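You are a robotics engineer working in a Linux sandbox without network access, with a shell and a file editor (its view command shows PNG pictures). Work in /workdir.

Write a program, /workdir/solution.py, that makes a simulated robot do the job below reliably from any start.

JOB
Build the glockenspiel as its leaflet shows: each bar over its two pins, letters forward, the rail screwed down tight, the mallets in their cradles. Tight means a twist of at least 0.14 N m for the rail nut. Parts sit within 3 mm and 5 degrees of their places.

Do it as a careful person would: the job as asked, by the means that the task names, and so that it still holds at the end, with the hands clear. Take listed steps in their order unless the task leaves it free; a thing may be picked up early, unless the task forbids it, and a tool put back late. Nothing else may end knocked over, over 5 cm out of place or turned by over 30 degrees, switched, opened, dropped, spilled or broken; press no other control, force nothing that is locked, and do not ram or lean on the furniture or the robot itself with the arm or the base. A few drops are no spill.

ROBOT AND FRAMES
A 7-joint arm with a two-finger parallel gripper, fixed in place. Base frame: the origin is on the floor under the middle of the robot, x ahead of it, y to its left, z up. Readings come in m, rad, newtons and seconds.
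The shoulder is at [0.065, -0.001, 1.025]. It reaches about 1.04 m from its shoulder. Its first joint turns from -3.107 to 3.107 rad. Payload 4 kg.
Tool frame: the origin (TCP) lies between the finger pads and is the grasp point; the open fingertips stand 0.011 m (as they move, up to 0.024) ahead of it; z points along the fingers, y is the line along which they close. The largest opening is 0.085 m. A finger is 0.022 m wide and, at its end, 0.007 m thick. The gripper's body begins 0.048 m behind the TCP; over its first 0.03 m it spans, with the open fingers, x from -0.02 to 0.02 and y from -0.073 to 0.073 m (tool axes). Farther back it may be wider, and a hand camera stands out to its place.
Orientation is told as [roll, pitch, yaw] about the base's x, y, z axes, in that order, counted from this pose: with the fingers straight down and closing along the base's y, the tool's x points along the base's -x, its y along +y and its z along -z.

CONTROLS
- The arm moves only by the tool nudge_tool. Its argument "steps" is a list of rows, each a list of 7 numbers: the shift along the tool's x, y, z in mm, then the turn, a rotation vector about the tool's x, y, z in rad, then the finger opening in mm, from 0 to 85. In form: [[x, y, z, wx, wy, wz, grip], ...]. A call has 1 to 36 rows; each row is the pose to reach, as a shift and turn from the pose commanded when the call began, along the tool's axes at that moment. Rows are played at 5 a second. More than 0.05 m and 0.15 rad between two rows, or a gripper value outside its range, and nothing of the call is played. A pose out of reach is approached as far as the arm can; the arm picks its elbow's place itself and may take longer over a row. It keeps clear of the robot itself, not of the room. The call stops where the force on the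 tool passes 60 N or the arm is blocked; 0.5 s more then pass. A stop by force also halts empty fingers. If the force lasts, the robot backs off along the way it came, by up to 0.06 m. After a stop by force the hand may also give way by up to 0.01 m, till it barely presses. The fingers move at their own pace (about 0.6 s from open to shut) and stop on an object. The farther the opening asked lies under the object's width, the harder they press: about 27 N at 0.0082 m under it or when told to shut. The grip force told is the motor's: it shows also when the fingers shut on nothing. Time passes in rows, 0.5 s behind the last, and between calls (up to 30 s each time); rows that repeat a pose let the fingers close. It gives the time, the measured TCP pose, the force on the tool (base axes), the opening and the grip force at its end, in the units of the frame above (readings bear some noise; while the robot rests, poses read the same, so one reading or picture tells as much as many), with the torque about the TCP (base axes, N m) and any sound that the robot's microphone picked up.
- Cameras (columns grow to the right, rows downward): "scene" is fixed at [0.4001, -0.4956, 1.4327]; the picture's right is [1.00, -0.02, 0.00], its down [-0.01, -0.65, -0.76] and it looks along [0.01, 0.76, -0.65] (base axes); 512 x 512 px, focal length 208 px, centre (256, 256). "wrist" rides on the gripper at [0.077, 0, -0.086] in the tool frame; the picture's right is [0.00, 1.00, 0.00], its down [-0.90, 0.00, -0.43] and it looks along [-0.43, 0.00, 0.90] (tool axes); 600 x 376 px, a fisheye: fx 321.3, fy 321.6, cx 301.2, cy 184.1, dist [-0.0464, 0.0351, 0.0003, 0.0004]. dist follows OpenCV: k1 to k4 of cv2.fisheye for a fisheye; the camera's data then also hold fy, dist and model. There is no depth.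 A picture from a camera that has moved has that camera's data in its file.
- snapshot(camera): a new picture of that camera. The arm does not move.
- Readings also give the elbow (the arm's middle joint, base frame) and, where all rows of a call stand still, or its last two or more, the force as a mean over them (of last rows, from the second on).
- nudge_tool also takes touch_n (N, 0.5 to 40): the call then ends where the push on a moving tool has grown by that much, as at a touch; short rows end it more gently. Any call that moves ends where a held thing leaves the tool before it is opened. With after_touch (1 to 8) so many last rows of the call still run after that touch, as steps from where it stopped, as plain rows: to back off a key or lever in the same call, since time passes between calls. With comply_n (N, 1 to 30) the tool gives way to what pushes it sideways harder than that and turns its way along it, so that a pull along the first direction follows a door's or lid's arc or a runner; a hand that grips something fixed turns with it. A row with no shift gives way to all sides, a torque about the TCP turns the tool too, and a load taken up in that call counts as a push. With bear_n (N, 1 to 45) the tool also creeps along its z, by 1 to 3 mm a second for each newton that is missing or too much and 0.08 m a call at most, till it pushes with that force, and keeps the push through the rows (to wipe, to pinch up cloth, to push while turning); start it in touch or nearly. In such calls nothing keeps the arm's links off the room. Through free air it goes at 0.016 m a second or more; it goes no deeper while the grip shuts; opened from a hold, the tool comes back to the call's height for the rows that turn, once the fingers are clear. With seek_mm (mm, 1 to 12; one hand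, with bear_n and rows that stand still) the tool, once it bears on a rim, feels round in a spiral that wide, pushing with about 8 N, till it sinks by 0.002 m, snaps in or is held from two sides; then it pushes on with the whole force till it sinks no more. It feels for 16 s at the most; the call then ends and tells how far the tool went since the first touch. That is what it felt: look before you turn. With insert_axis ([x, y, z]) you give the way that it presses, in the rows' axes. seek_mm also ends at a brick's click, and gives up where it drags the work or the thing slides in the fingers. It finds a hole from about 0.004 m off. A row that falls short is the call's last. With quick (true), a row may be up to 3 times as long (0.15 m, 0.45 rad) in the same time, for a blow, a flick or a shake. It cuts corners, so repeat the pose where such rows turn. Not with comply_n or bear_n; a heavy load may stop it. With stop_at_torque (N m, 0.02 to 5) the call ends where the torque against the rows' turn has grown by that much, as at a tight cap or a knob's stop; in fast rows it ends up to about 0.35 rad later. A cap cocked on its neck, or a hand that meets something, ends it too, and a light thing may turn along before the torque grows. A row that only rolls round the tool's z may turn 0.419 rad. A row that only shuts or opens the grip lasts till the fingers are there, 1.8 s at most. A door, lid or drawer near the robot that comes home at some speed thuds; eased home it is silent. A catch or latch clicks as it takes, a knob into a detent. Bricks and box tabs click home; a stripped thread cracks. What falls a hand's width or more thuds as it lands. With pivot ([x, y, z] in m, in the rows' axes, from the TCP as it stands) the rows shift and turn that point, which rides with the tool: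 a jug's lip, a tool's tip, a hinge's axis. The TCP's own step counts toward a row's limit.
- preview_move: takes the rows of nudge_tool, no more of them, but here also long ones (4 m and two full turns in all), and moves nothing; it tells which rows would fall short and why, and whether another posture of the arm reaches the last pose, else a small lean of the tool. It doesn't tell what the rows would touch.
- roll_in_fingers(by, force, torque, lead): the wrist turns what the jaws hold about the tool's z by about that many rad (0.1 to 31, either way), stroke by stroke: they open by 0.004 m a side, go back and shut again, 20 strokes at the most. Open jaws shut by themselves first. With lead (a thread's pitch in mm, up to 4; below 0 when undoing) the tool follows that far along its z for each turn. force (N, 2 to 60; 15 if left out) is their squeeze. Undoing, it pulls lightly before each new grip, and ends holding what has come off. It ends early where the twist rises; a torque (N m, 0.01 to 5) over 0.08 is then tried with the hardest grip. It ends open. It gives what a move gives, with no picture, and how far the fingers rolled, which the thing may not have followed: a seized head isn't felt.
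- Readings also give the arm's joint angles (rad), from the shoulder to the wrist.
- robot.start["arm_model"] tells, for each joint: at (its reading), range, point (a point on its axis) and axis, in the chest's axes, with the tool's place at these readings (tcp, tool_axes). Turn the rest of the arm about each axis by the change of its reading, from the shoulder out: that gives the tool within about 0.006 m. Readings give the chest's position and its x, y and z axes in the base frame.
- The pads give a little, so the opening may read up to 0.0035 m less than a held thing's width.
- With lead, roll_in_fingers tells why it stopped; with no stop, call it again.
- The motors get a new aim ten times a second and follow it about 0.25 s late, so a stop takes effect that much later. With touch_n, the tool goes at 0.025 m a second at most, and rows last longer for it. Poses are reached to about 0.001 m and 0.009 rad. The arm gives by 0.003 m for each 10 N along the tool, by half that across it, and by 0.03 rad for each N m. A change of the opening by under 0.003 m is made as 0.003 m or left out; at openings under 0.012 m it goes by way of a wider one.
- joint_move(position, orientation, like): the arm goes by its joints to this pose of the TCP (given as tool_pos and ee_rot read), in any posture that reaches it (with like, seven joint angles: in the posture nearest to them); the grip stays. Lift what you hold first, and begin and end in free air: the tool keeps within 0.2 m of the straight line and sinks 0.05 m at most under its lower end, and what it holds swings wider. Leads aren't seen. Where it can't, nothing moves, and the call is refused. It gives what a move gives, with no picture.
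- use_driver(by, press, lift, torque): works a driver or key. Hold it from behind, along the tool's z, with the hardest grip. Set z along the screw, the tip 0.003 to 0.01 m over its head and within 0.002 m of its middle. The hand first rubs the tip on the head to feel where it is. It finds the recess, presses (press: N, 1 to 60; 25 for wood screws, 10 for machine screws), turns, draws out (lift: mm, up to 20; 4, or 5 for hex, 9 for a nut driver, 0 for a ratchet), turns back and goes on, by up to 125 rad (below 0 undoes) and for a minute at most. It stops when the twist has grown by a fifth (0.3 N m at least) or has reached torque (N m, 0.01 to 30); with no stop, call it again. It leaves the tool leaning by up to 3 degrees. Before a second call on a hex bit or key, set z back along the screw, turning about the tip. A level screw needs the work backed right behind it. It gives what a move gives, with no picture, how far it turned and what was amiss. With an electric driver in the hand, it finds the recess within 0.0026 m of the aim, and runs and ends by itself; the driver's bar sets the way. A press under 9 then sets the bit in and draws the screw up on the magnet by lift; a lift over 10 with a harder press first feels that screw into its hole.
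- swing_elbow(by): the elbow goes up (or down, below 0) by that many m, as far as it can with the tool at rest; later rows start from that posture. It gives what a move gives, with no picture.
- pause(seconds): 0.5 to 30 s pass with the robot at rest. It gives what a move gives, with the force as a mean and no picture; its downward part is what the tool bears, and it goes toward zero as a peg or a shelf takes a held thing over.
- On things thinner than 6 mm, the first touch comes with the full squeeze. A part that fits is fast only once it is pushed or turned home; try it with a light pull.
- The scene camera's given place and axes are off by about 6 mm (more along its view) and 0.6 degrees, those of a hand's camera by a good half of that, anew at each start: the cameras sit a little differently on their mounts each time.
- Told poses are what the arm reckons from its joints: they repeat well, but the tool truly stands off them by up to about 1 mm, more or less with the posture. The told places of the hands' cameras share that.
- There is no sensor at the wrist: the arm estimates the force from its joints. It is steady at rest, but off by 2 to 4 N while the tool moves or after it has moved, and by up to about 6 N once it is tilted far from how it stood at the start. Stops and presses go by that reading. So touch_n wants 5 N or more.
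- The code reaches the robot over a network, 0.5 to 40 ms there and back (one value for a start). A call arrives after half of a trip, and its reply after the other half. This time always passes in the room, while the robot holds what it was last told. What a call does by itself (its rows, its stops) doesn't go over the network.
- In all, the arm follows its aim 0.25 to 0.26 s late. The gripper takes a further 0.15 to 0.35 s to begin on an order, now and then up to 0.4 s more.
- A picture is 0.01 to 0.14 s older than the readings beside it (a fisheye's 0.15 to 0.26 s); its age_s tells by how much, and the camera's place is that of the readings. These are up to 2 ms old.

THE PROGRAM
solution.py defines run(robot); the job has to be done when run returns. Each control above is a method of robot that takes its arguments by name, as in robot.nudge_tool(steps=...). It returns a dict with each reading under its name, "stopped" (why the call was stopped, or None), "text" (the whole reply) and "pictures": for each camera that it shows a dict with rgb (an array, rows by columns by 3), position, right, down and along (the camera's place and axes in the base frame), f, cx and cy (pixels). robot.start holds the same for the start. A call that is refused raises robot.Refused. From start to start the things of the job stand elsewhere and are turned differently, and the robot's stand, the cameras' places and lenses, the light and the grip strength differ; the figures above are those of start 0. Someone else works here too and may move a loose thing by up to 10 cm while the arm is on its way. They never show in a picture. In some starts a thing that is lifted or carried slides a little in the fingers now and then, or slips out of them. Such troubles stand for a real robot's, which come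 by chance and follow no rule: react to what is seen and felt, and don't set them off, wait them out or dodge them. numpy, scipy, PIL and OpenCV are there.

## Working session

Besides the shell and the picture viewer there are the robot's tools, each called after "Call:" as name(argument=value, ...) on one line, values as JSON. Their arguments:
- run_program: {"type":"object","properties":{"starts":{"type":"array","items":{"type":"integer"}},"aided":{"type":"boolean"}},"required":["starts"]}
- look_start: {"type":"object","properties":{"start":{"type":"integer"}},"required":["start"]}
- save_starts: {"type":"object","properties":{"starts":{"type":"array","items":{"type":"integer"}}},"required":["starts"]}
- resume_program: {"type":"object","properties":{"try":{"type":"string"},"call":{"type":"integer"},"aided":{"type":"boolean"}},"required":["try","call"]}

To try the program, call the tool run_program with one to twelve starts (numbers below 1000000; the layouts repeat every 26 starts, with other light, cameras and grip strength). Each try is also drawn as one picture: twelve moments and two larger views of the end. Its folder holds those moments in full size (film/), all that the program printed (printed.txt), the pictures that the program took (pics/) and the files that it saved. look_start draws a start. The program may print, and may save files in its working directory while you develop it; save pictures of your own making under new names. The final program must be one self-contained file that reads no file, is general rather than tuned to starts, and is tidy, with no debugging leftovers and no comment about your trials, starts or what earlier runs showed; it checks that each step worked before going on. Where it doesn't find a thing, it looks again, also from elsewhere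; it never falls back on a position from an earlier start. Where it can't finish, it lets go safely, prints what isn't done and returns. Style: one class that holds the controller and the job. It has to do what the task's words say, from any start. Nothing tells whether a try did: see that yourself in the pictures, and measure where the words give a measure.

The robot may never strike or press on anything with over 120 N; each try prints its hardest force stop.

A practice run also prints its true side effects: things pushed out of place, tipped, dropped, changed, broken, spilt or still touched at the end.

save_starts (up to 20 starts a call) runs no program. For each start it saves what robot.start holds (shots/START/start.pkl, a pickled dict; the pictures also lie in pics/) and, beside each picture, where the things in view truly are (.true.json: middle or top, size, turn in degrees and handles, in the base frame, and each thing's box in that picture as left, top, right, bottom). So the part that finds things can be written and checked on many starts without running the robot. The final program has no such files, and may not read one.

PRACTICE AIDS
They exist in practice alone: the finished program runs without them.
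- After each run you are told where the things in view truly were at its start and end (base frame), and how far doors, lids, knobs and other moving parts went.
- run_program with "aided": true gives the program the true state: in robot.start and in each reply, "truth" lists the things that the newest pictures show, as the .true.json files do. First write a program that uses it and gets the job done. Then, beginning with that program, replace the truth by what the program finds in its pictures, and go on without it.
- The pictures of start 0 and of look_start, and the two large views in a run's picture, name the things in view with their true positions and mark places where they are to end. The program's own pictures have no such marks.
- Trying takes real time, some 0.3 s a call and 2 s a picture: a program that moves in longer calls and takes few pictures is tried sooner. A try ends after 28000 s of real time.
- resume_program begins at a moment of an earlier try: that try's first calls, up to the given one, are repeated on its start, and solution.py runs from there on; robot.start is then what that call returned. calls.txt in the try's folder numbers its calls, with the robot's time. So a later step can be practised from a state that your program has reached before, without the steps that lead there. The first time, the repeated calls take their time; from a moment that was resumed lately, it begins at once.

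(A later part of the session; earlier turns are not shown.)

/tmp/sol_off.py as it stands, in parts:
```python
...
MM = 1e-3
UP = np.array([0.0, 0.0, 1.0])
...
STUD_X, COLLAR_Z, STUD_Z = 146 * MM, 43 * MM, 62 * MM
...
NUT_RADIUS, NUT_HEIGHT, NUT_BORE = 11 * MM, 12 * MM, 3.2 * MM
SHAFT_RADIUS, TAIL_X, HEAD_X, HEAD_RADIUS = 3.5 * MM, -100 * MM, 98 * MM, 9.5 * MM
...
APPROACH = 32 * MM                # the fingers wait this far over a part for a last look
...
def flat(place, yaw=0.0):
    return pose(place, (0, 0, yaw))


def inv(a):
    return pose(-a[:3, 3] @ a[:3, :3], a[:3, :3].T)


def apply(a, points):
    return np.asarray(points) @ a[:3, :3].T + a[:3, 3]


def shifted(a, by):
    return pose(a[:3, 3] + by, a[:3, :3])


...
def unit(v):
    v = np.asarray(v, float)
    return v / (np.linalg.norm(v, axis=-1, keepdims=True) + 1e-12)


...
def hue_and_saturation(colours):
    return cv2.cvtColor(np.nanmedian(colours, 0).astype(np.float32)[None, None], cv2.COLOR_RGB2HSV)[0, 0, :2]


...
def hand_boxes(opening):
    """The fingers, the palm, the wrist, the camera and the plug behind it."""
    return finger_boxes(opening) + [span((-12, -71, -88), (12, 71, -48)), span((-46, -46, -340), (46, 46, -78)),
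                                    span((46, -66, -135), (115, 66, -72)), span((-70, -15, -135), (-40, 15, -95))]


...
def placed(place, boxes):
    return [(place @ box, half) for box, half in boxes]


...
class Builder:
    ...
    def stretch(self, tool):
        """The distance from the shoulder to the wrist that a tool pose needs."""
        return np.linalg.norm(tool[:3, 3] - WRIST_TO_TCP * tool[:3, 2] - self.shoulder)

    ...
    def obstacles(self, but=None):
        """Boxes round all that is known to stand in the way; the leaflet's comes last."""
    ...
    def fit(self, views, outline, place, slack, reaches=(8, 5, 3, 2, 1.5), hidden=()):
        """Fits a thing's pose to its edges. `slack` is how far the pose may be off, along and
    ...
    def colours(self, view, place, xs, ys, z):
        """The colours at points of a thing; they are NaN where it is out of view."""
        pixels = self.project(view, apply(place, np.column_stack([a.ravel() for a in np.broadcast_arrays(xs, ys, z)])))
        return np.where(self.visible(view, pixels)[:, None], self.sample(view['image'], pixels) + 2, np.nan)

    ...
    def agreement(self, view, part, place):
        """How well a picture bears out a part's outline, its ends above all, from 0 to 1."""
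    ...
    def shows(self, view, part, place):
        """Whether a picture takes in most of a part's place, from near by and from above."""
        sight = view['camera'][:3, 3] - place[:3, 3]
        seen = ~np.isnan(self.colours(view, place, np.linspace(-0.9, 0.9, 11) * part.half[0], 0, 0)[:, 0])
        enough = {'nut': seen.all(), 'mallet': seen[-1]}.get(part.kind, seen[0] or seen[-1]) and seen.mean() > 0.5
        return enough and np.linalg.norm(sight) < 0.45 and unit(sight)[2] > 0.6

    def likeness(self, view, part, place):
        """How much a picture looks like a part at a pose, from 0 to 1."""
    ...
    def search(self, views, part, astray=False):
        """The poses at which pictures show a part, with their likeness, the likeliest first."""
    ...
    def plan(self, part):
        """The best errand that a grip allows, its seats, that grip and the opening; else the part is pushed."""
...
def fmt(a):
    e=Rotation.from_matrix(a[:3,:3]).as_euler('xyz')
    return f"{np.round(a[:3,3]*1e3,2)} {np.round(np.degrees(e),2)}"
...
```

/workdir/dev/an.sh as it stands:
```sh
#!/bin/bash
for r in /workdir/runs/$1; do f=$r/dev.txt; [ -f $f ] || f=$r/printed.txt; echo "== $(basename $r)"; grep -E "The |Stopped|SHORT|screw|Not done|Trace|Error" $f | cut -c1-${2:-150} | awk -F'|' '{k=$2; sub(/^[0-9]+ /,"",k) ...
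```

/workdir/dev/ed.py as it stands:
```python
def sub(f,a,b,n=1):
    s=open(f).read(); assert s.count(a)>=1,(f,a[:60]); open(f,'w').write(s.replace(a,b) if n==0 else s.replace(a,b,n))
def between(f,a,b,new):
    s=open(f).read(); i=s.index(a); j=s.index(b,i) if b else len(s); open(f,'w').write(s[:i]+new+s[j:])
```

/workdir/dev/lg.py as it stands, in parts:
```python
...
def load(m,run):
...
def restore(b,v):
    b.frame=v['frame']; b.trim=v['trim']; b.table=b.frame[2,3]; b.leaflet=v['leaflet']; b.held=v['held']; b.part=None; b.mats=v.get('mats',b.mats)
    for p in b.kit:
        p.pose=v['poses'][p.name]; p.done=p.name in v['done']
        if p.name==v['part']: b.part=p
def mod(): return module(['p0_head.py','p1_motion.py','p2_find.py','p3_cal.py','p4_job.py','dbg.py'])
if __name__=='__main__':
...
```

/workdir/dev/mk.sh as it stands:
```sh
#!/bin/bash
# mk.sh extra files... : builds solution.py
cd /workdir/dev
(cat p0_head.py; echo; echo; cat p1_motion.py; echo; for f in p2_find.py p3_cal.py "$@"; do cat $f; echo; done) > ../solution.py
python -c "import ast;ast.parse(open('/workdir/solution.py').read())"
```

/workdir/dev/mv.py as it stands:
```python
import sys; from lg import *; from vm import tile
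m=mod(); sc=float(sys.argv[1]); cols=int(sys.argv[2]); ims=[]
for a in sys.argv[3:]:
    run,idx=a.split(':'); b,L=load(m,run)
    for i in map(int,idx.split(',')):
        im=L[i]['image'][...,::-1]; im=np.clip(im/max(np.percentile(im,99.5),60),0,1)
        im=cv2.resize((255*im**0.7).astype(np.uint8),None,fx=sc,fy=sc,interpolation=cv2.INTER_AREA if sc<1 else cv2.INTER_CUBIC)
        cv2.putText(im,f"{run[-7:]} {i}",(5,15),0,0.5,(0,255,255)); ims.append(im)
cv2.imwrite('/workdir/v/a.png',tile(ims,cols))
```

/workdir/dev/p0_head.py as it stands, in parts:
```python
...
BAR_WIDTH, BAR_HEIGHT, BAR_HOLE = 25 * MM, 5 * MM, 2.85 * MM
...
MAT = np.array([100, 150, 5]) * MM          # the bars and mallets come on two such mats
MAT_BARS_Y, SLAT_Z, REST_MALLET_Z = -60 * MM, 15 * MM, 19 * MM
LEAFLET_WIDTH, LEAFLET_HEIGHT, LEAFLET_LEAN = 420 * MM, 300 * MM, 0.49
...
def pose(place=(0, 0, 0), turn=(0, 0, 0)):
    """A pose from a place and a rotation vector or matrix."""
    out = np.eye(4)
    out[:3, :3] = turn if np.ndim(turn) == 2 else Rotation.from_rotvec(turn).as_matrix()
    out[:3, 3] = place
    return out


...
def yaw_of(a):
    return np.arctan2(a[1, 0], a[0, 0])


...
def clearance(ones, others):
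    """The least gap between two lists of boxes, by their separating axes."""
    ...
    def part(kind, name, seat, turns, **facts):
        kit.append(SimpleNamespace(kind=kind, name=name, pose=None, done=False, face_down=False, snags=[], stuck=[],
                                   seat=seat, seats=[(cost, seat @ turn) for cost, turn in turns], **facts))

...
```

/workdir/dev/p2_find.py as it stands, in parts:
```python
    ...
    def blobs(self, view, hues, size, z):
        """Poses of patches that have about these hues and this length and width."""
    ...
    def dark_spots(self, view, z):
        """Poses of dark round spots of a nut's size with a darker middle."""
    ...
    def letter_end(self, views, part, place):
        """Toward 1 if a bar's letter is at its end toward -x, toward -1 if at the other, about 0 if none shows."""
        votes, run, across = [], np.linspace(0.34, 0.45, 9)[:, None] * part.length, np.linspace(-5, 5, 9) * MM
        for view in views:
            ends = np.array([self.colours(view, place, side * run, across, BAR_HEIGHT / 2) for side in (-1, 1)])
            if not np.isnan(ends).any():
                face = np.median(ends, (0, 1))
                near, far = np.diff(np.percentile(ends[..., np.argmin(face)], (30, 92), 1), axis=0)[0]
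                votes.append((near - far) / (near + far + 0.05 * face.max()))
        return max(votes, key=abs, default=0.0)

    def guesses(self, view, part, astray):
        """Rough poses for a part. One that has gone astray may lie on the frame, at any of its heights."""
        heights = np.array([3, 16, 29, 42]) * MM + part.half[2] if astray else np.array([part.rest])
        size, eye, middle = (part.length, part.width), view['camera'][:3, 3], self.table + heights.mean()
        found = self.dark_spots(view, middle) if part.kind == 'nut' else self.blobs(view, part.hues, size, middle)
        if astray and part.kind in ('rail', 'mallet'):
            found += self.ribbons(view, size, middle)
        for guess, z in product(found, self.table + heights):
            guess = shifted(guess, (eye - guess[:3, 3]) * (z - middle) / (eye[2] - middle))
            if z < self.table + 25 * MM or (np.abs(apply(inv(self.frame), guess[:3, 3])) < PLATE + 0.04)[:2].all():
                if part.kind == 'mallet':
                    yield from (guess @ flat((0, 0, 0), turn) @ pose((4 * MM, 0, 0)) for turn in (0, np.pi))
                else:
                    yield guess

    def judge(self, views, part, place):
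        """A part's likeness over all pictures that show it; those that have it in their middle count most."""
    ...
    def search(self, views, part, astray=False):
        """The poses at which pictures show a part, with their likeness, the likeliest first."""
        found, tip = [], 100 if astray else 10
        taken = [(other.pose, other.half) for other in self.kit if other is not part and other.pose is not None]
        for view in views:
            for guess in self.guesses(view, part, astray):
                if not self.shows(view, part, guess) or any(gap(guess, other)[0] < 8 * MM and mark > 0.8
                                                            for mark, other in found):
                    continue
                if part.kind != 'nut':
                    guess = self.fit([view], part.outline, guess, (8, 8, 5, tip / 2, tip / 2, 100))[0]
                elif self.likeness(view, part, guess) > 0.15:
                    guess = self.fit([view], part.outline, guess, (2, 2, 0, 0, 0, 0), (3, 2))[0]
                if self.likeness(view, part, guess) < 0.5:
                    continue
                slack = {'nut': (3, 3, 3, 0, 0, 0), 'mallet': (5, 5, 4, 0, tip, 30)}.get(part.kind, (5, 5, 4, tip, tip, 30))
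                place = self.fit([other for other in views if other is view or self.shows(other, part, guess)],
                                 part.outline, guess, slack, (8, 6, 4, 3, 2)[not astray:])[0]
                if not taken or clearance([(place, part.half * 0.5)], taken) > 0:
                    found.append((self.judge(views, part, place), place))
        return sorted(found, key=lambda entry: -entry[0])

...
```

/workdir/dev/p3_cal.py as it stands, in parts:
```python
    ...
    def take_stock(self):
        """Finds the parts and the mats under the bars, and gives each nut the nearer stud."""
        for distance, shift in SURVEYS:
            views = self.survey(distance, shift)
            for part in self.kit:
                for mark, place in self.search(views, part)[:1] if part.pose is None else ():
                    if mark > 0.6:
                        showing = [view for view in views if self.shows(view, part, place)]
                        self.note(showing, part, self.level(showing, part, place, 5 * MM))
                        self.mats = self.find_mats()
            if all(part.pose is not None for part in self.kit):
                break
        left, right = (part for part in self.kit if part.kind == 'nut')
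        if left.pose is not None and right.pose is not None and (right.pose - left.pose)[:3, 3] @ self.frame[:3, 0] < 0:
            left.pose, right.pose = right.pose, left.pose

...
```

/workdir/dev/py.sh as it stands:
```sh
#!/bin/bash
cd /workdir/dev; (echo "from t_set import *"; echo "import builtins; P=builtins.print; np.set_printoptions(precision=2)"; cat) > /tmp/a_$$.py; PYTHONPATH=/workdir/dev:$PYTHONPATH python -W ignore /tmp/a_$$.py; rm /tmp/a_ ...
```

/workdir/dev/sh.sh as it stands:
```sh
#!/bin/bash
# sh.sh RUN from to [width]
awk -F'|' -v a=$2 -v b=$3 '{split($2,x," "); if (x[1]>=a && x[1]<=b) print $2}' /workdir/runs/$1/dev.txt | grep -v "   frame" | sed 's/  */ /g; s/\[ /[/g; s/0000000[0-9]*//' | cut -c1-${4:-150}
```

View /workdir/v/a.png

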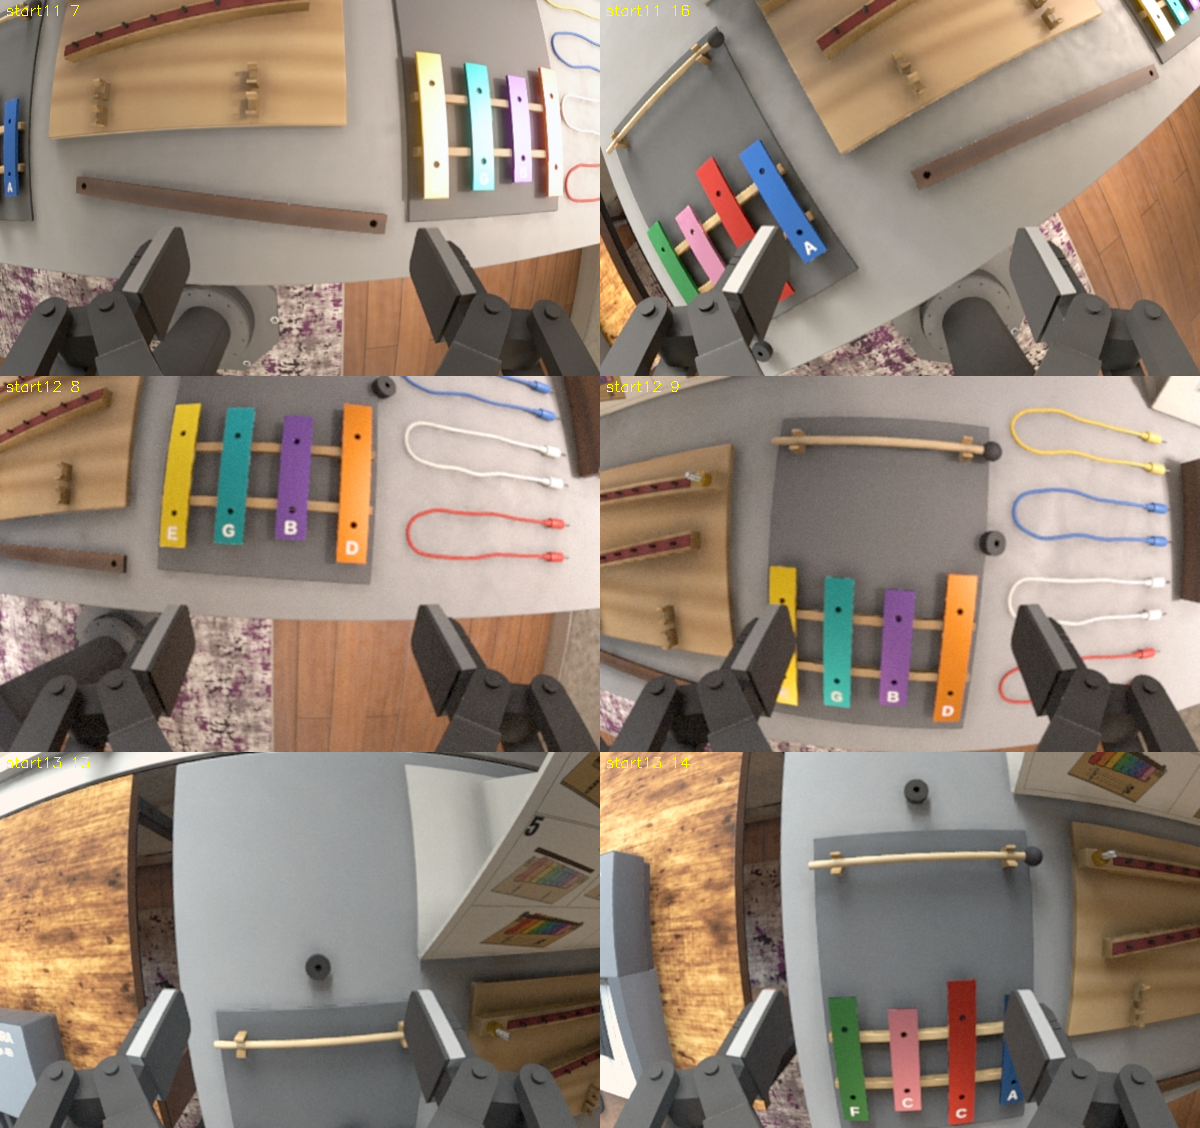

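```bash
cd /workdir/dev && ./py.sh <<'E'
for run,k,g in (('034_start11',8,flat((0.041,-0.177,0.004),np.radians(173.6))),('034_start13',12,flat((-0.3102,0.0626,0.019),np.radians(3.08))),('034_start13',12,flat((0.4745,0.1167,0.0174),np.radians(-165.15))),('034_start12',10,flat((0.409,0.006,0.011)))):
    b,L=load(m,run); V=[v for v in L if 'take_stock' in v['tags']][:10]; restore(b,V[-1]); p=b.kit[k]; P(run,p.name)
    for j,v in enumerate(V):
        place=b.frame@g
        if b.shows(v,p,place):
            place=b.fit([v],p.outline,place,(1.5,1.5,0.5,0,0,10),(3,2))[0]
            if p.kind=='nut':
                angles, radii = np.arange(12) * np.pi / 6, np.array([[0.7], [5.2], [6.8], [8.4]]) * MM
                seen = b.colours(v, place, radii * np.cos(angles), radii * np.sin(angles), NUT_HEIGHT / 2); P(j,seen.mean(1).reshape(4,12).round(),b.likeness(v,p,place)); continue
            r=np.linspace(-0.4,0.4,15)[:,None]*p.length
            face=b.colours(v,place,r,np.array([-0.25,0.25])*p.width,min(p.half[2],p.width/3))
            hole=b.colours(v,place,[-STUD_X,STUD_X],0,p.half[2]) if k==8 else b.colours(v,place,[HEAD_X],0,0)
            P('  ',j,round(unit(apply(inv(v['camera']),place[:3,3]))[2]**6,2),hue_and_saturation(face),np.nanmedian(face,0).round(),hole.mean(1).round(),round(b.agreement(v,p,place),2),round(b.likeness(v,p,place),2))
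E
```

```text
034_start11 rail
   0 0.78 [21.56  0.43] [67. 48. 38.] [7. 5.] 1.0 1.0
   1 0.11 [21.69  0.43] [55. 39. 31.] [15. nan] 0.88 0.88
   9 0.38 [22.98  0.37] [83. 64. 52.] [10.  4.] 0.93 0.93
034_start13 front mallet
   5 0.29 [37.46  0.32] [215. 189. 146.] [47.] 0.92 0.92
   7 0.81 [40.92  0.33] [186. 167. 125.] [38.] 0.64 0.64
   9 0.1 [42.66  0.13] [141. 135. 122.] [27.] 0.47 0.0
034_start13 front mallet
   2 0.29 [36.67  0.27] [98. 87. 71.] [26.] 0.62 0.62
   3 0.42 [29.83  0.2 ] [81. 72. 64.] [17.] 0.74 0.74
   4 0.05 [29.29  0.21] [96. 86. 76.] [22.] 0.65 0.65
034_start12 right nut
0 [[ 50.  50.  49.  47.  44.  41.  39.  39.  39.  42.  45.  48.]
 [129. 109.  84.  70.  63.  59.  57.  53.  54.  61.  81. 118.]
 [144. 119.  92.  79.  61.  53.  49.  53.  61.  63. 103. 146.]
 [146. 112.  92.  96.  63.  41.  35.  45.  58.  64. 130. 157.]] 0.0
1 [[ 9. 14. 22. 31. 38. 42. 44. 41. 36. 28. 20. 13.]
 [54. 63. 60. 60. 60. 62. 59. 62. 63. 61. 57. 56.]
 [61. 60. 63. nan 60. 60. 51. 54. 65. 63. 66. 63.]
 [65. 65. nan nan nan 45. 26. 30. 48. 66. 63. 63.]] 0.704327092364818
2 [[19. 25. 34. 46. 54. 60. 61. 59. 52. 42. 30. 23.]
 [63. 61. 77. 79. 77. 78. 77. 80. 74. 76. 75. 68.]
 [73. 75. 76. 77. 80. 64. 55. 70. 78. 77. 76. 76.]
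 [74. 72. 78. 81. 61. 30. 23. 38. 66. 74. 74. 73.]] 0.5073802182568228
3 [[14. 16. 21. 26. 31. 35. 37. 35. 31. 25. 20. 16.]
 [49. 46. 53. 56. 54. 52. 50. 55. 56. 55. 53. 52.]
 [54. 56. 55. 58. 49. 42. 40. 50. 58. 52. 50. 53.]
 [76. 58. 55. 56. 34. 25. 27. 32. 54. 54. 63. 82.]] 0.18526173128757084
4 [[ 53.  48.  43.  38.  37.  38.  nan  nan  nan  nan  nan  nan]
 [141. 128.  89.  62.  59.  52.  54.  nan  nan  nan  nan  nan]
 [157. 150. 111.  62.  57.  52.  44.  nan  nan  nan  nan  nan]
 [163. 161. 130.  60.  51.  39.  33.  nan  nan  nan  nan  nan]] 0.0
```

```bash
cd /workdir/dev && python - <<'E'
from ed import *
f='p2_find.py'
between(f,"        votes, run, across = [], np","    def guesses(",'''        ink, run, across = [], np.linspace(0.34, 0.45, 9)[:, None] * part.length, np.linspace(-5, 5, 9) * MM
        for view in views:
            ends = np.array([self.colours(view, place, side * run, across, BAR_HEIGHT / 2) for side in (-1, 1)])
            if not np.isnan(ends).any():
                face = np.median(ends, (0, 1))
                plain, white = np.percentile(ends[..., np.argmin(face)], (30, 92), 1)
                ink.append((white - plain) / face.max())
        near, far = np.mean(ink, 0) if ink else (0, 0)
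        return (near - far) / (near + far + 0.05)

''')
sub(f,"""        found = self.dark_spots(view, middle) if part.kind == 'nut' else self.blobs(view, part.hues, size, middle)
""","""        if part.kind == 'mallet' and not astray:
            yield from (mat @ pose((0, MAT_MALLET_Y, part.rest)) for mat in self.mats)
            return
        found = self.dark_spots(view, middle) if part.kind == 'nut' else self.blobs(view, part.hues, size, middle)
""")
between(f,"                slack = {'nut': (3, 3, 3, 0, 0, 0)","        return sorted(found",'''                showing = [other for other in views if other is view or self.shows(other, part, guess)]
                slack = {'nut': (3, 3, 3, 0, 0, 0), 'mallet': (5, 5, 4, 0, tip, 30)}.get(part.kind, (5, 5, 4, tip, tip, 30))
                starts = [guess] if astray else [guess, flat((*guess[:2, 3], self.table + part.rest), yaw_of(guess))]
                for start, free in zip(starts, (1, (1, 1, 0, 0, 0, 1))):
                    place = self.fit(showing, part.outline, start, np.multiply(slack, free), (8, 6, 4, 3, 2)[not astray:])[0]
                    if not taken or clearance([(place, part.half * 0.5)], taken) > 0:
                        found.append((self.judge(views, part, place), place))
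''')
sub('p0_head.py',"MAT_BARS_Y, SLAT_Z, REST_MALLET_Z = -60 * MM, 15 * MM, 19 * MM","MAT_BARS_Y, MAT_MALLET_Y, SLAT_Z, REST_MALLET_Z = -60 * MM, 121 * MM, 15 * MM, 19 * MM")
sub('p3_cal.py',"if mark > 0.6:","if mark > 0.45:")
s=open('t_stock.txt').read().replace("np.array(t.get('centre',(9,9,9)))","np.array(t.get('centre',(9,9,9)))+(p.kind=='mallet')*p.pose[:3,0]*0.004").replace("p.pose[:3,3]-","p.pose[:3,3]-").replace(">2 or",">2.7 or"); open('t_stock.txt','w').write(s)
E
R='03[24]*' ./py.sh < t_stock.txt
```

```text
032_start0 10 105 None 
032_start19 10 89 None 
032_start24 19 108 None 
032_start25 30 155 None 
032_start4 30 157 None 
032_start6 30 101 None 
034_start0 10 17 [0.98 1.03 1.  ] 
034_start11 30 37 [1.   0.99 1.01] 
034_start12 10 17 [1.   0.99 1.  ]  right nut [ 0.45  1.49 -4.28] False
034_start13 10 17 [1.04 0.99 0.94] 
034_start19 10 17 [0.96 1.02 1.08] 
034_start6 10 17 [1.03 1.01 0.93] 
```

```bash
cd /workdir/dev && ./mk.sh p4_job.py dbg.py
```

```text
(no output)
```

Call:
run_program(starts=[0,19,6,11,12,13], aided=true)

```text
start 0: the program ran to its end; ended at 750 s after 473 calls; force stops 0; side effects: none; picture: runs/035_start0/film.png
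truly, at the start (base frame, m): glockenspiel frame middle [0.569, 0.305, 0.756], turned -45.0 degrees; tone bar middle [0.301, 0.427, 0.742], turned -46.0 degrees; tone bar middle [0.763, -0.037, 0.742], turned -41.0 degrees; tone bar middle [0.645, 0.065, 0.742], turned -41.0 degrees; tone bar middle [0.229, 0.502, 0.742], turned -46.0 degrees; tone bar middle [0.684, 0.031, 0.742], turned -41.0 degrees; tone bar middle [0.337, 0.389, 0.742], turned -46.0 degrees; tone bar middle [0.724, -0.003, 0.742], turned -41.0 degrees; tone bar middle [0.265, 0.465, 0.742], turned -46.0 degrees; keeper rail middle [0.43, 0.184, 0.729], turned -48.0 degrees; mallet middle [0.416, 0.568, 0.744], turned -46.0 degrees; mallet middle [0.825, 0.148, 0.744], turned -41.0 degrees; rail nut middle [0.323, 0.537, 0.736], turned -44.0 degrees; c six piano key middle [0.086, 0.676, 0.794], turned to -0.0 degrees (shut 0.0, open 3.0); b five piano key middle [0.064, 0.684, 0.794], turned to -0.0 degrees (shut 0.0, open 3.0); a five piano key middle [0.047, 0.702, 0.794], turned to -0.0 degrees (shut 0.0, open 3.0)
truly, at the end (base frame, m): glockenspiel frame middle [0.568, 0.304, 0.756], turned -45.0 degrees; tone bar middle [0.51, 0.399, 0.759], turned -45.0 degrees; tone bar middle [0.534, 0.379, 0.759], turned -45.0 degrees; tone bar middle [0.557, 0.359, 0.759], turned -45.0 degrees; tone bar middle [0.58, 0.338, 0.759], turned -45.0 degrees; tone bar middle [0.603, 0.317, 0.759], turned -45.0 degrees; tone bar middle [0.626, 0.297, 0.759], turned -45.0 degrees; tone bar middle [0.649, 0.277, 0.759], turned -45.0 degrees; tone bar middle [0.672, 0.255, 0.759], turned -45.0 degrees; keeper rail middle [0.616, 0.351, 0.772], turned -45.0 degrees; mallet middle [0.416, 0.568, 0.744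], turned -46.0 degrees; mallet middle [0.825, 0.148, 0.744], turned -41.0 degrees; rail nut middle [0.99, 0.263, 0.731], turned 114.0 degrees; patch lead middle [1.009, 0.002, 0.728]; parts rest middle [0.743, 0.06, 0.738], turned -41.0 degrees; patch lead middle [0.949, -0.057, 0.728]
truly, parts that move: c six piano key turns from 0 (shut) to 3 (open) degrees: -0 at the start, -0 to -0 on the way, -0 at the end; b five piano key turns from 0 (shut) to 3 (open) degrees: -0 at the start, -0 to -0 on the way, -0 at the end; a five piano key turns from 0 (shut) to 3 (open) degrees: -0 at the start, -0 to -0 on the way, -0 at the end; a sharp five piano key turns from 0 (shut) to 3 (open) degrees: -0 at the start, -0 to -0 on the way, -0 at the end
left ['right nut', 'rear mallet', 'front mallet']

start 19: the program ran to its end; ended at 765 s after 506 calls; force stops 0; side effects: none; picture: runs/035_start19/film.png
truly, at the start (base frame, m): glockenspiel frame middle [0.559, 0.28, 0.756], turned -45.0 degrees; tone bar middle [0.29, 0.402, 0.742], turned -41.0 degrees; tone bar middle [0.731, -0.059, 0.742], turned -45.0 degrees; tone bar middle [0.62, 0.05, 0.742], turned -45.0 degrees; tone bar middle [0.211, 0.469, 0.742], turned -41.0 degrees; tone bar middle [0.657, 0.014, 0.742], turned -45.0 degrees; tone bar middle [0.329, 0.368, 0.742], turned -41.0 degrees; tone bar middle [0.694, -0.023, 0.742], turned -45.0 degrees; tone bar middle [0.25, 0.436, 0.742], turned -41.0 degrees; keeper rail middle [0.421, 0.079, 0.729], turned 136.0 degrees; mallet middle [0.391, 0.553, 0.744], turned -41.0 degrees; mallet middle [0.805, 0.121, 0.744], turned -45.0 degrees; rail nut middle [0.396, 0.148, 0.731], turned -91.0 degrees; rail nut middle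 [0.873, 0.211, 0.731], turned -42.0 degrees; parts rest middle [0.309, 0.464, 0.738], turned -41.0 degrees; glockenspiel leaflet middle [0.744, 0.421, 0.858], turned -43.0 degrees
truly, at the end (base frame, m): glockenspiel frame middle [0.558, 0.279, 0.756], turned -44.0 degrees; tone bar middle [0.499, 0.374, 0.759], turned -44.0 degrees; tone bar middle [0.523, 0.354, 0.759], turned -44.0 degrees; tone bar middle [0.547, 0.334, 0.759], turned -44.0 degrees; tone bar middle [0.569, 0.313, 0.759], turned -44.0 degrees; tone bar middle [0.592, 0.293, 0.759], turned -44.0 degrees; tone bar middle [0.616, 0.272, 0.759], turned -44.0 degrees; tone bar middle [0.64, 0.252, 0.759], turned -44.0 degrees; tone bar middle [0.662, 0.231, 0.759], turned -44.0 degrees; keeper rail middle [0.605, 0.327, 0.772], turned 136.0 degrees; mallet middle [0.391, 0.553, 0.744], turned -41.0 degrees; mallet middle [0.805, 0.121, 0.744], turned -45.0 degrees; rail nut middle [0.5, 0.429, 0.782], turned -97.0 degrees; rail nut middle [0.873, 0.211, 0.731], turned -42.0 degrees; glockenspiel leaflet middle [0.743, 0.423, 0.858], turned -43.0 degrees; parts rest middle [0.717, 0.038, 0.738], turned -45.0 degrees
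truly, parts that move: a sharp five piano key turns from 0 (shut) to 3 (open) degrees: -0 at the start, -0 to -0 on the way, -0 at the end; b five piano key turns from 0 (shut) to 3 (open) degrees: -0 at the start, -0 to -0 on the way, -0 at the end; c six piano key turns from 0 (shut) to 3 (open) degrees: -0 at the start, -0 to -0 on the way, -0 at the end
left ['right nut', 'rear mallet', 'front mallet']

start 6: the program ran to its end; ended at 1102 s after 664 calls; force stops 0; side effects: none; picture: runs/035_start6/film.png
truly, at the start (base frame, m): glockenspiel frame middle [0.538, 0.343, 0.756], turned -47.0 degrees; tone bar middle [0.26, 0.459, 0.742], turned -46.0 degrees; tone bar middle [0.759, -0.005, 0.742], turned -39.0 degrees; tone bar middle [0.638, 0.092, 0.742], turned -39.0 degrees; tone bar middle [0.187, 0.534, 0.742], turned -46.0 degrees; tone bar middle [0.678, 0.06, 0.742], turned -39.0 degrees; tone bar middle [0.296, 0.422, 0.742], turned -46.0 degrees; tone bar middle [0.719, 0.027, 0.742], turned -39.0 degrees; tone bar middle [0.223, 0.496, 0.742], turned -46.0 degrees; keeper rail middle [0.416, 0.204, 0.729], turned 127.0 degrees; mallet middle [0.373, 0.601, 0.744], turned -46.0 degrees; mallet middle [0.814, 0.182, 0.744], turned -39.0 degrees; rail nut middle [0.459, 0.649, 0.731], turned 75.0 degrees; rail nut middle [0.726, 0.188, 0.736], turned -121.0 degrees; parts rest middle [0.736, 0.09, 0.738], turned -39.0 degrees; patch lead middle [0.793, -0.143, 0.728]
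truly, at the end (base frame, m): glockenspiel frame middle [0.537, 0.344, 0.756], turned -47.0 degrees; tone bar middle [0.482, 0.441, 0.759], turned -47.0 degrees; tone bar middle [0.505, 0.419, 0.759], turned -47.0 degrees; tone bar middle [0.528, 0.399, 0.759], turned -47.0 degrees; tone bar middle [0.55, 0.376, 0.759], turned -46.0 degrees; tone bar middle [0.572, 0.356, 0.759], turned -47.0 degrees; tone bar middle [0.595, 0.334, 0.759], turned -47.0 degrees; tone bar middle [0.618, 0.313, 0.759], turned -47.0 degrees; tone bar middle [0.639, 0.291, 0.759], turned -47.0 degrees; keeper rail middle [0.586, 0.39, 0.772], turned 133.0 degrees; mallet middle [0.473, 0.278, 0.751], turned -47.0 degrees; mallet middle [0.492, 0.296, 0.751], turned -47.0 degrees; rail nut middle [0.486, 0.496, 0.782], turned 55.0 degrees; rail nut middle [0.686, 0.283, 0.782], turned -126.0 degrees; parts rest middle [0.284, 0.52, 0.738], turned -46.0 degrees; glockenspiel leaflet middle [0.733, 0.502, 0.858], turned -44.0 degrees
truly, parts that move: c six piano key turns from 0 (shut) to 3 (open) degrees: -0 at the start, -0 to -0 on the way, -0 at the end
left []

start 11: the program ran to its end; ended at 1108 s after 692 calls; force stops 0; side effects: none; picture: runs/035_start11/film.png
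truly, at the start (base frame, m): glockenspiel frame middle [0.589, 0.305, 0.756], turned -47.0 degrees; tone bar middle [0.314, 0.43, 0.742], turned -45.0 degrees; tone bar middle [0.785, -0.053, 0.742], turned -46.0 degrees; tone bar middle [0.677, 0.059, 0.742], turned -46.0 degrees; tone bar middle [0.24, 0.503, 0.742], turned -45.0 degrees; tone bar middle [0.713, 0.022, 0.742], turned -46.0 degrees; tone bar middle [0.351, 0.393, 0.742], turned -45.0 degrees; tone bar middle [0.749, -0.015, 0.742], turned -46.0 degrees; tone bar middle [0.277, 0.467, 0.742], turned -45.0 degrees; keeper rail middle [0.487, 0.155, 0.729], turned -54.0 degrees; mallet middle [0.425, 0.574, 0.744], turned -45.0 degrees; mallet middle [0.863, 0.126, 0.744], turned -46.0 degrees; rail nut middle [0.18, 0.402, 0.731], turned 14.0 degrees; rail nut middle [0.878, 0.221, 0.731], turned 93.0 degrees; c six piano key middle [0.086, 0.676, 0.794], turned to -0.0 degrees (shut 0.0, open 3.0); b five piano key middle [0.064, 0.684, 0.794], turned to -0.0 degrees (shut 0.0, open 3.0)
truly, at the end (base frame, m): glockenspiel frame middle [0.588, 0.305, 0.756], turned -47.0 degrees; tone bar middle [0.533, 0.401, 0.759], turned -46.0 degrees; tone bar middle [0.556, 0.381, 0.759], turned -46.0 degrees; tone bar middle [0.578, 0.36, 0.759], turned -47.0 degrees; tone bar middle [0.6, 0.338, 0.759], turned -46.0 degrees; tone bar middle [0.623, 0.317, 0.759], turned -46.0 degrees; tone bar middle [0.645, 0.296, 0.759], turned -47.0 degrees; tone bar middle [0.668, 0.275, 0.759], turned -46.0 degrees; tone bar middle [0.691, 0.253, 0.759], turned -45.0 degrees; keeper rail middle [0.636, 0.352, 0.772], turned 133.0 degrees; mallet middle [0.425, 0.574, 0.744], turned -45.0 degrees; mallet middle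 [0.863, 0.126, 0.744], turned -46.0 degrees; rail nut middle [0.537, 0.457, 0.782], turned -27.0 degrees; rail nut middle [0.878, 0.221, 0.731], turned 93.0 degrees; parts rest middle [0.774, 0.045, 0.738], turned -46.0 degrees; glockenspiel leaflet middle [0.757, 0.474, 0.858], turned -46.0 degrees
truly, parts that move: c six piano key turns from 0 (shut) to 3 (open) degrees: -0 at the start, -0 to -0 on the way, -0 at the end; b five piano key turns from 0 (shut) to 3 (open) degrees: -0 at the start, -0 to -0 on the way, -0 at the end
left ['right nut', 'rear mallet', 'front mallet']

start 12: the program ran to its end; ended at 358 s after 252 calls; force stops 0; side effects: none; picture: runs/035_start12/film.png
truly, at the start (base frame, m): glockenspiel frame middle [0.587, 0.164, 0.756], turned -43.0 degrees; tone bar middle [0.363, 0.321, 0.742], turned -45.0 degrees; tone bar middle [0.797, -0.16, 0.742], turned -47.0 degrees; tone bar middle [0.691, -0.046, 0.742], turned -47.0 degrees; tone bar middle [0.289, 0.395, 0.742], turned -45.0 degrees; tone bar middle [0.727, -0.084, 0.742], turned -47.0 degrees; tone bar middle [0.399, 0.285, 0.742], turned -45.0 degrees; tone bar middle [0.762, -0.122, 0.742], turned -47.0 degrees; tone bar middle [0.326, 0.358, 0.742], turned -45.0 degrees; keeper rail middle [0.482, 0.057, 0.729], turned -48.0 degrees; mallet middle [0.475, 0.465, 0.744], turned -45.0 degrees; mallet middle [0.88, 0.017, 0.744], turned -47.0 degrees; rail nut middle [0.536, 0.525, 0.731], turned 53.0 degrees; rail nut middle [0.888, -0.113, 0.735], turned 94.0 degrees
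truly, at the end (base frame, m): glockenspiel frame middle [0.587, 0.164, 0.756], turned -43.0 degrees; tone bar middle [0.527, 0.258, 0.759], turned -43.0 degrees; tone bar middle [0.55, 0.238, 0.759], turned -43.0 degrees; tone bar middle [0.575, 0.219, 0.759], turned -43.0 degrees; tone bar middle [0.598, 0.198, 0.759], turned -44.0 degrees; tone bar middle [0.622, 0.179, 0.759], turned -43.0 degrees; tone bar middle [0.646, 0.159, 0.759], turned -43.0 degrees; tone bar middle [0.67, 0.139, 0.759], turned -43.0 degrees; tone bar middle [0.602, 0.177, 0.767], turned -43.0 degrees; keeper rail middle [0.482, 0.057, 0.729], turned -48.0 degrees; mallet middle [0.475, 0.465, 0.744], turned -45.0 degrees; mallet middle [0.88, 0.017, 0.744], turned -47.0 degrees; rail nut middle [0.536, 0.525, 0.731], turned 53.0 degrees; parts rest middle [0.387, 0.382, 0.738], turned -45.0 degrees
truly, parts that move: c six piano key turns from 0 (shut) to 3 (open) degrees: -0 at the start, -0 to -0 on the way, -0 at the end; a sharp five piano key turns from 0 (shut) to 3 (open) degrees: -0 at the start, -0 to -0 on the way, -0 at the end; b five piano key turns from 0 (shut) to 3 (open) degrees: -0 at the start, -0 to -0 on the way, -0 at the end; g sharp five piano key turns from 0 (shut) to 3 (open) degrees: -0 at the start, -0 to -0 on the way, -0 at the end; a five piano key turns from 0 (shut) to 3 (open) degrees: -0 at the start, -0 to -0 on the way, -0 at the end
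left ['pink bar', 'rail', 'left nut', 'right nut', 'rear mallet', 'front mallet']

start 13: the program ran to its end; ended at 1019 s after 618 calls; force stops 0; side effects: none; picture: runs/035_start13/film.png
truly, at the start (base frame, m): glockenspiel frame middle [0.581, 0.23, 0.756], turned -48.0 degrees; tone bar middle [0.31, 0.354, 0.742], turned -45.0 degrees; tone bar middle [0.778, -0.122, 0.742], turned -37.0 degrees; tone bar middle [0.653, -0.029, 0.742], turned -37.0 degrees; tone bar middle [0.237, 0.428, 0.742], turned -45.0 degrees; tone bar middle [0.694, -0.06, 0.742], turned -37.0 degrees; tone bar middle [0.347, 0.317, 0.742], turned -45.0 degrees; tone bar middle [0.736, -0.091, 0.742], turned -37.0 degrees; tone bar middle [0.274, 0.391, 0.742], turned -45.0 degrees; keeper rail middle [0.434, 0.083, 0.729], turned -50.0 degrees; mallet middle [0.422, 0.498, 0.744], turned -45.0 degrees; mallet middle [0.826, 0.067, 0.744], turned -37.0 degrees; rail nut middle [0.465, 0.549, 0.731], turned -92.0 degrees; rail nut middle [0.976, 0.057, 0.731], turned -172.0 degrees; parts rest middle [0.335, 0.415, 0.738], turned -45.0 degrees; glockenspiel leaflet middle [0.746, 0.396, 0.858], turned -46.0 degrees
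truly, at the end (base frame, m): glockenspiel frame middle [0.581, 0.23, 0.756], turned -48.0 degrees; tone bar middle [0.528, 0.328, 0.759], turned -48.0 degrees; tone bar middle [0.551, 0.307, 0.759], turned -48.0 degrees; tone bar middle [0.573, 0.285, 0.759], turned -48.0 degrees; tone bar middle [0.594, 0.264, 0.759], turned -48.0 degrees; tone bar middle [0.617, 0.241, 0.759], turned -48.0 degrees; tone bar middle [0.639, 0.22, 0.759], turned -48.0 degrees; tone bar middle [0.66, 0.198, 0.759], turned -48.0 degrees; tone bar middle [0.682, 0.175, 0.759], turned -48.0 degrees; keeper rail middle [0.631, 0.275, 0.772], turned -48.0 degrees; mallet middle [0.515, 0.166, 0.751], turned -48.0 degrees; mallet middle [0.535, 0.184, 0.751], turned -48.0 degrees; rail nut middle [0.533, 0.384, 0.782], turned -144.0 degrees; rail nut middle [0.728, 0.167, 0.782], turned 105.0 degrees; glockenspiel leaflet middle [0.746, 0.396, 0.858], turned -46.0 degrees; parts rest middle [0.335, 0.415, 0.738], turned -45.0 degrees
truly, parts that move: c six piano key turns from 0 (shut) to 3 (open) degrees: -0 at the start, -0 to -0 on the way, -0 at the end; a sharp five piano key turns from 0 (shut) to 3 (open) degrees: -0 at the start, -0 to -0 on the way, -0 at the end; b five piano key turns from 0 (shut) to 3 (open) degrees: -0 at the start, -0 to -0 on the way, -0 at the end
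left []
```

```bash
cd /workdir/dev; ./an.sh '035*' 130
```

```text
== 035_start0
575|64    screw 2.2 6.7 0.0 0.0 0.0 0.0 0.0 0.0 0.0 0.0 0.0 0.0 0.0 0.0 0.0 0.0 0.0 0.0 0.0 0.5S -1.0S
593|70 The right nut: no clear way for the hand.
747|113 Stopped: the right nut could not be fitted.
750|113 Not done: right nut, rear mallet, front mallet.
== 035_start11
227|52 The purple bar: the arm stopped on its way: stopped in row 10: the held thing left the tool; the commanded pose is now the 
261|59 The purple bar: the arm stopped on its way: stopped in row 5: the held thing left the tool; the commanded pose is now the m
301|67 The purple bar: the arm stopped on its way: stopped in row 16: the held thing left the tool; the commanded pose is now the 
328|71 The purple bar: there was no room for the fingers.
393|87 SHORT 0.0086 0.009 [ 0.13  1.29 -1.04  0.79  1.    1.42 -0.06] None 0.676
394|87 The purple bar: there was no room for the fingers.
395|87 SHORT 0.0086 0.009 [ 0.15  1.25 -1.04  0.75  0.97  1.47 -0.03] None 0.683
420|91 The purple bar: there was no room for the fingers.
587|124 The left nut: it does not go onto its place.
914|131    screw 2.2 6.7 0.0 0.0 0.0 0.0 0.0 0.0 0.0 0.0 0.0 0.0 0.0 0.0 0.0 0.0 0.0 0.0 0.0 0.0S 1.1
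935|138 The right nut: it is not where it was.
1104|192 Stopped: the right nut could not be fitted.
1108|192 Not done: right nut, rear mallet, front mallet.
== 035_start12
160|39 The green bar: stopped in row 5: the held thing left the tool; the commanded pose is now the measured one.
266|60 The pink bar: the arm stopped on its way: stopped in row 18: the held thing left the tool; the commanded pose is now the me
354|96 Stopped: the pink bar is not to be seen.
358|96 Not done: pink bar, rail, left nut, right nut, rear mallet, front mallet.
== 035_start13
602|64    screw 2.2 7.0 0.0 0.0S 0.0 0.0 0.0S 0.0 0.0 0.0 0.0 0.0 0.0 0.0 0.0 0.0 0.0 0.0 0.0 0.0 0.0S 0.4S
928|75    screw 2.2 6.7 0.0 0.0 0.0 0.0 0.0 0.0 0.0 0.0 0.0 0.0 0.0 0.0 0.0 0.0 0.0 0.0 0.0 1.6 -1.6S
1019|93 The glockenspiel is built.
== 035_start19
582|66    screw 2.2 6.7 0.0 0.0 0.0 0.0 0.0 0.0 0.0 0.0 0.0 0.0 0.0 0.0 0.0 0.0 0.0 0.0 0.0 1.1 -1.4S
602|73 The right nut: it is not where it was.
762|127 Stopped: the right nut could not be fitted.
765|127 Not done: right nut, rear mallet, front mallet.
== 035_start6
224|46 The pink bar: the arm stopped on its way: stopped in row 12: the held thing left the tool; the commanded pose is now the me
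262|52 The pink bar: there was no room for the fingers.
283|57 The pink bar: the fingers met something on their way down.
680|81    screw 2.2 6.7 0.0 0.0 0.0 0.0 0.0 0.0 0.0 0.0 0.0 0.0 0.0 0.0 0.0 0.0 0.0 0.0 0.0 0.0S 1.5S
1007|91    screw 2.2 6.7 0.0 0.0 0.0 0.0 0.0 0.0 0.0 0.0 0.0 0.0 0.0 0.0 0.0 0.0 0.0 0.0 0.0 0.9S 1.5
1102|109 The glockenspiel is built.
```

```bash
cd /workdir/dev && ./sh.sh 035_start0 68 76 150; ./sh.sh 035_start19 70 82 150;  ./sh.sh 035_start11 135 143 150; ./sh.sh 035_start12 60 96 150; python mv.py 1 2 035_start19:73,70 035_start11:138 035_start0:70 035_start12:61,63
```

```text
70 right nut examined [327.7 268.32 6. ] [-0. -0. 44.88] [0.96]
70 The right nut: no clear way for the hand.
73 right nut examined [327.58 268.16 6. ] [-0. -0. 44.88] [0.96]
73 The right nut: no clear way for the hand.
72 right nut examined [273.06 170.02 6. ] [-0. -0. 44.14] [0.97]
73 right nut seen put [273.68 170.4 6. ] [0. -0. 44.14] 0.0 tool [273.08 162.19 59.93] [180. -37.82 92.82] 0.027
73 The right nut: it is not where it was.
76 right nut examined [273.14 170.18 6. ] [0. 0. 44.21] [0.97]
77 right nut seen put [274.2 170.35 6. ] [0. 0. 44.21] 0.0 tool [273.87 163.1 60.23] [179.89 -37.82 92.82] 0.027
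77 The right nut: it is not where it was.
81 right nut examined [273.79 169.55 6. ] [-0. 0. 44.05] [0.97]
82 right nut seen put [274.17 170.01 6. ] [0. -0. 44.05] 0.0 tool [274.46 162.14 60.53] [-179.89 -37.59 92.78] 0.027
82 The right nut: it is not where it was.
137 right nut examined [260.16 153.8 7.7 ] [1.32 3.81 46.73] [0.97]
138 right nut seen put [259.67 154.38 7.71] [1.32 3.81 46.73] 0.0 tool [259.2 150.2 62.51] [-177.42 -27.73 64.19] 0.035
138 The right nut: it is not where it was.
141 right nut examined [260. 154.2 6. ] [-0. 0. 46.69] [0.97]
142 right nut seen put [260.04 153.89 6. ] [-0. 0. 46.69] 0.0 tool [258.24 149.18 60.31] [-179.89 -30.71 69.17] 0.035
142 The right nut: it is not where it was.
60 pink bar seen put [-321.67 -40.75 17.5 ] [-0. -0. 88.47] 1.0 tool [-322.23 -40.98 71.64] [179.89 0.11 88.68] 0.038
60 gripped 0.0248 38.6 [-0.13 0.29 -0.63] [0. -0.11 -0.21] 0.7
60 The pink bar: the arm stopped on its way: stopped in row 18: the held thing left the tool; the commanded pose is now the measured one.
63 pink bar examined [31.88 25.37 64.07] [-18.16 -10.81 87.93] [0.]
96 Stopped: the pink bar is not to be seen.
96 Not done: pink bar, rail, left nut, right nut, rear mallet, front mallet.
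```

View /workdir/v/a.png

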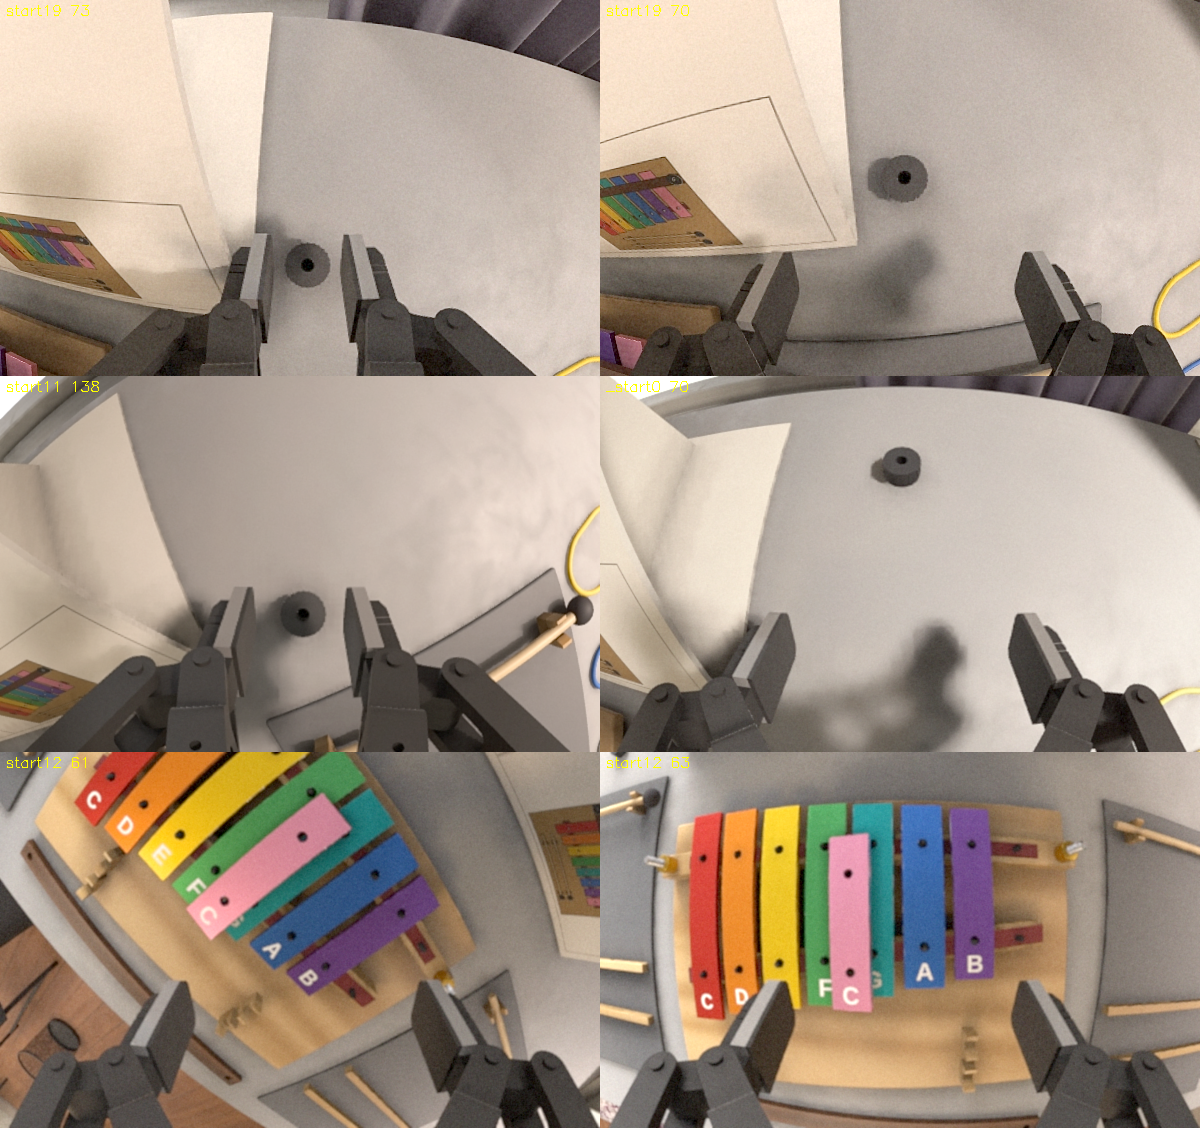

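```bash
cd /workdir/dev && ./py.sh <<'E'
for run,i in (('035_start19',73),('035_start11',138)):
    b,L=load(m,run); v=L[i]; restore(b,v); p=b.kit[10]
    place=b.fit([v],p.outline,p.pose,(2,2,0,0,0,0),(10,7,5,3,2,1.5))[0]
    angles, radii = np.arange(12) * np.pi / 6, np.array([[0.7], [5.2], [6.8], [8.4]]) * MM
    seen = b.colours(v, place, radii * np.cos(angles), radii * np.sin(angles), NUT_HEIGHT / 2); P(seen.mean(1).reshape(4,12).round(),hue_and_saturation(seen[12:]),v['opening'])
    cv2.imwrite(f'/workdir/v/m{i}.png',v['mask']*255)
b,L=load(m,'035_start12'); restore(b,L[63]); p=b.kit[7]; p.pose=None
P([(round(float(a),2),m.fmt(inv(b.frame)@c)) for a,c in b.search(L[61:64],p,True)[:3]])
for q in b.kit[:7]: q.pose=b.frame@q.seat
P([(round(float(a),2),m.fmt(inv(b.frame)@c)) for a,c in b.search(L[61:64],p,True)[:3]])
b,L=load(m,'035_start0'); restore(b,L[71]); p=b.kit[10]; dry(b); b.aim=L[70]['tool']
er,seats,g,op=b.plan(p); T=shifted(p.pose@g,APPROACH*UP); obs=b.obstacles(); P(m.fmt(inv(b.frame)@T),op,b.stretch(T),m.fmt(inv(b.frame)@b.aim),m.fmt(inv(b.frame)@b.leaflet))
for t in (b.aim,T,p.pose@g): P([round(clearance([bx],obs[-1:])*1e3,1) for bx in placed(t,hand_boxes(op))])
E
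```

```text
[[ 5.  3.  2.  2.  3.  3.  2.  3.  4.  4.  2.  4.]
 [44. 36. 27. 26. 28. 30. 34. 42. 50. 50. 52. 49.]
 [47. 41. 32. 28. 30. 29. 35. 46. 46. 51. 54. 50.]
 [48. 45. 29. 24. 29. 27. 39. 45. 47. 51. 53. 50.]] [25.55  0.17] 0.0274
[[ 2.  3.  3.  2.  3.  2.  2.  2.  2.  3.  3.  3.]
 [41. 34. 27. 24. 23. 24. 25. 26. 35. 44. 47. 46.]
 [46. 38. 30. 26. 23. 24. 22. 24. 36. 46. 48. 48.]
 [46. 41. 32. 26. 24. 22. 22. 25. 38. 48. 51. 50.]] [28.44  0.16] 0.0351
[]
[(0.82, '[ 2.28 19.24 41.93] [-11.54  -0.23  90.37]'), (0.82, '[ 2.28 19.24 41.94] [-11.51  -0.23  90.36]')]
[325.74 253.66  56.76] [180.   -55.78  82.38] 0.035 0.725010434397886 [328.88 157.45  41.95] [179.74 -48.59  90.1 ] [ 35.99 127.92   0.  ] [-0.    0.   -0.39]
[np.float64(58.1), np.float64(52.1), np.float64(31.1), np.float64(100.1), np.float64(107.1), np.float64(101.1), np.float64(35.1), np.float64(56.5), np.float64(34.7), np.float64(92.9)]
[np.float64(52.3), np.float64(46.3), np.float64(20.2), np.float64(94.0), np.float64(100.9), np.float64(89.7), np.float64(-1.5), np.float64(20.7), np.float64(6.2), np.float64(50.2)]
[np.float64(52.3), np.float64(46.3), np.float64(20.2), np.float64(94.0), np.float64(100.9), np.float64(89.7), np.float64(-1.5), np.float64(19.1), np.float64(4.6), np.float64(48.6)]
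```

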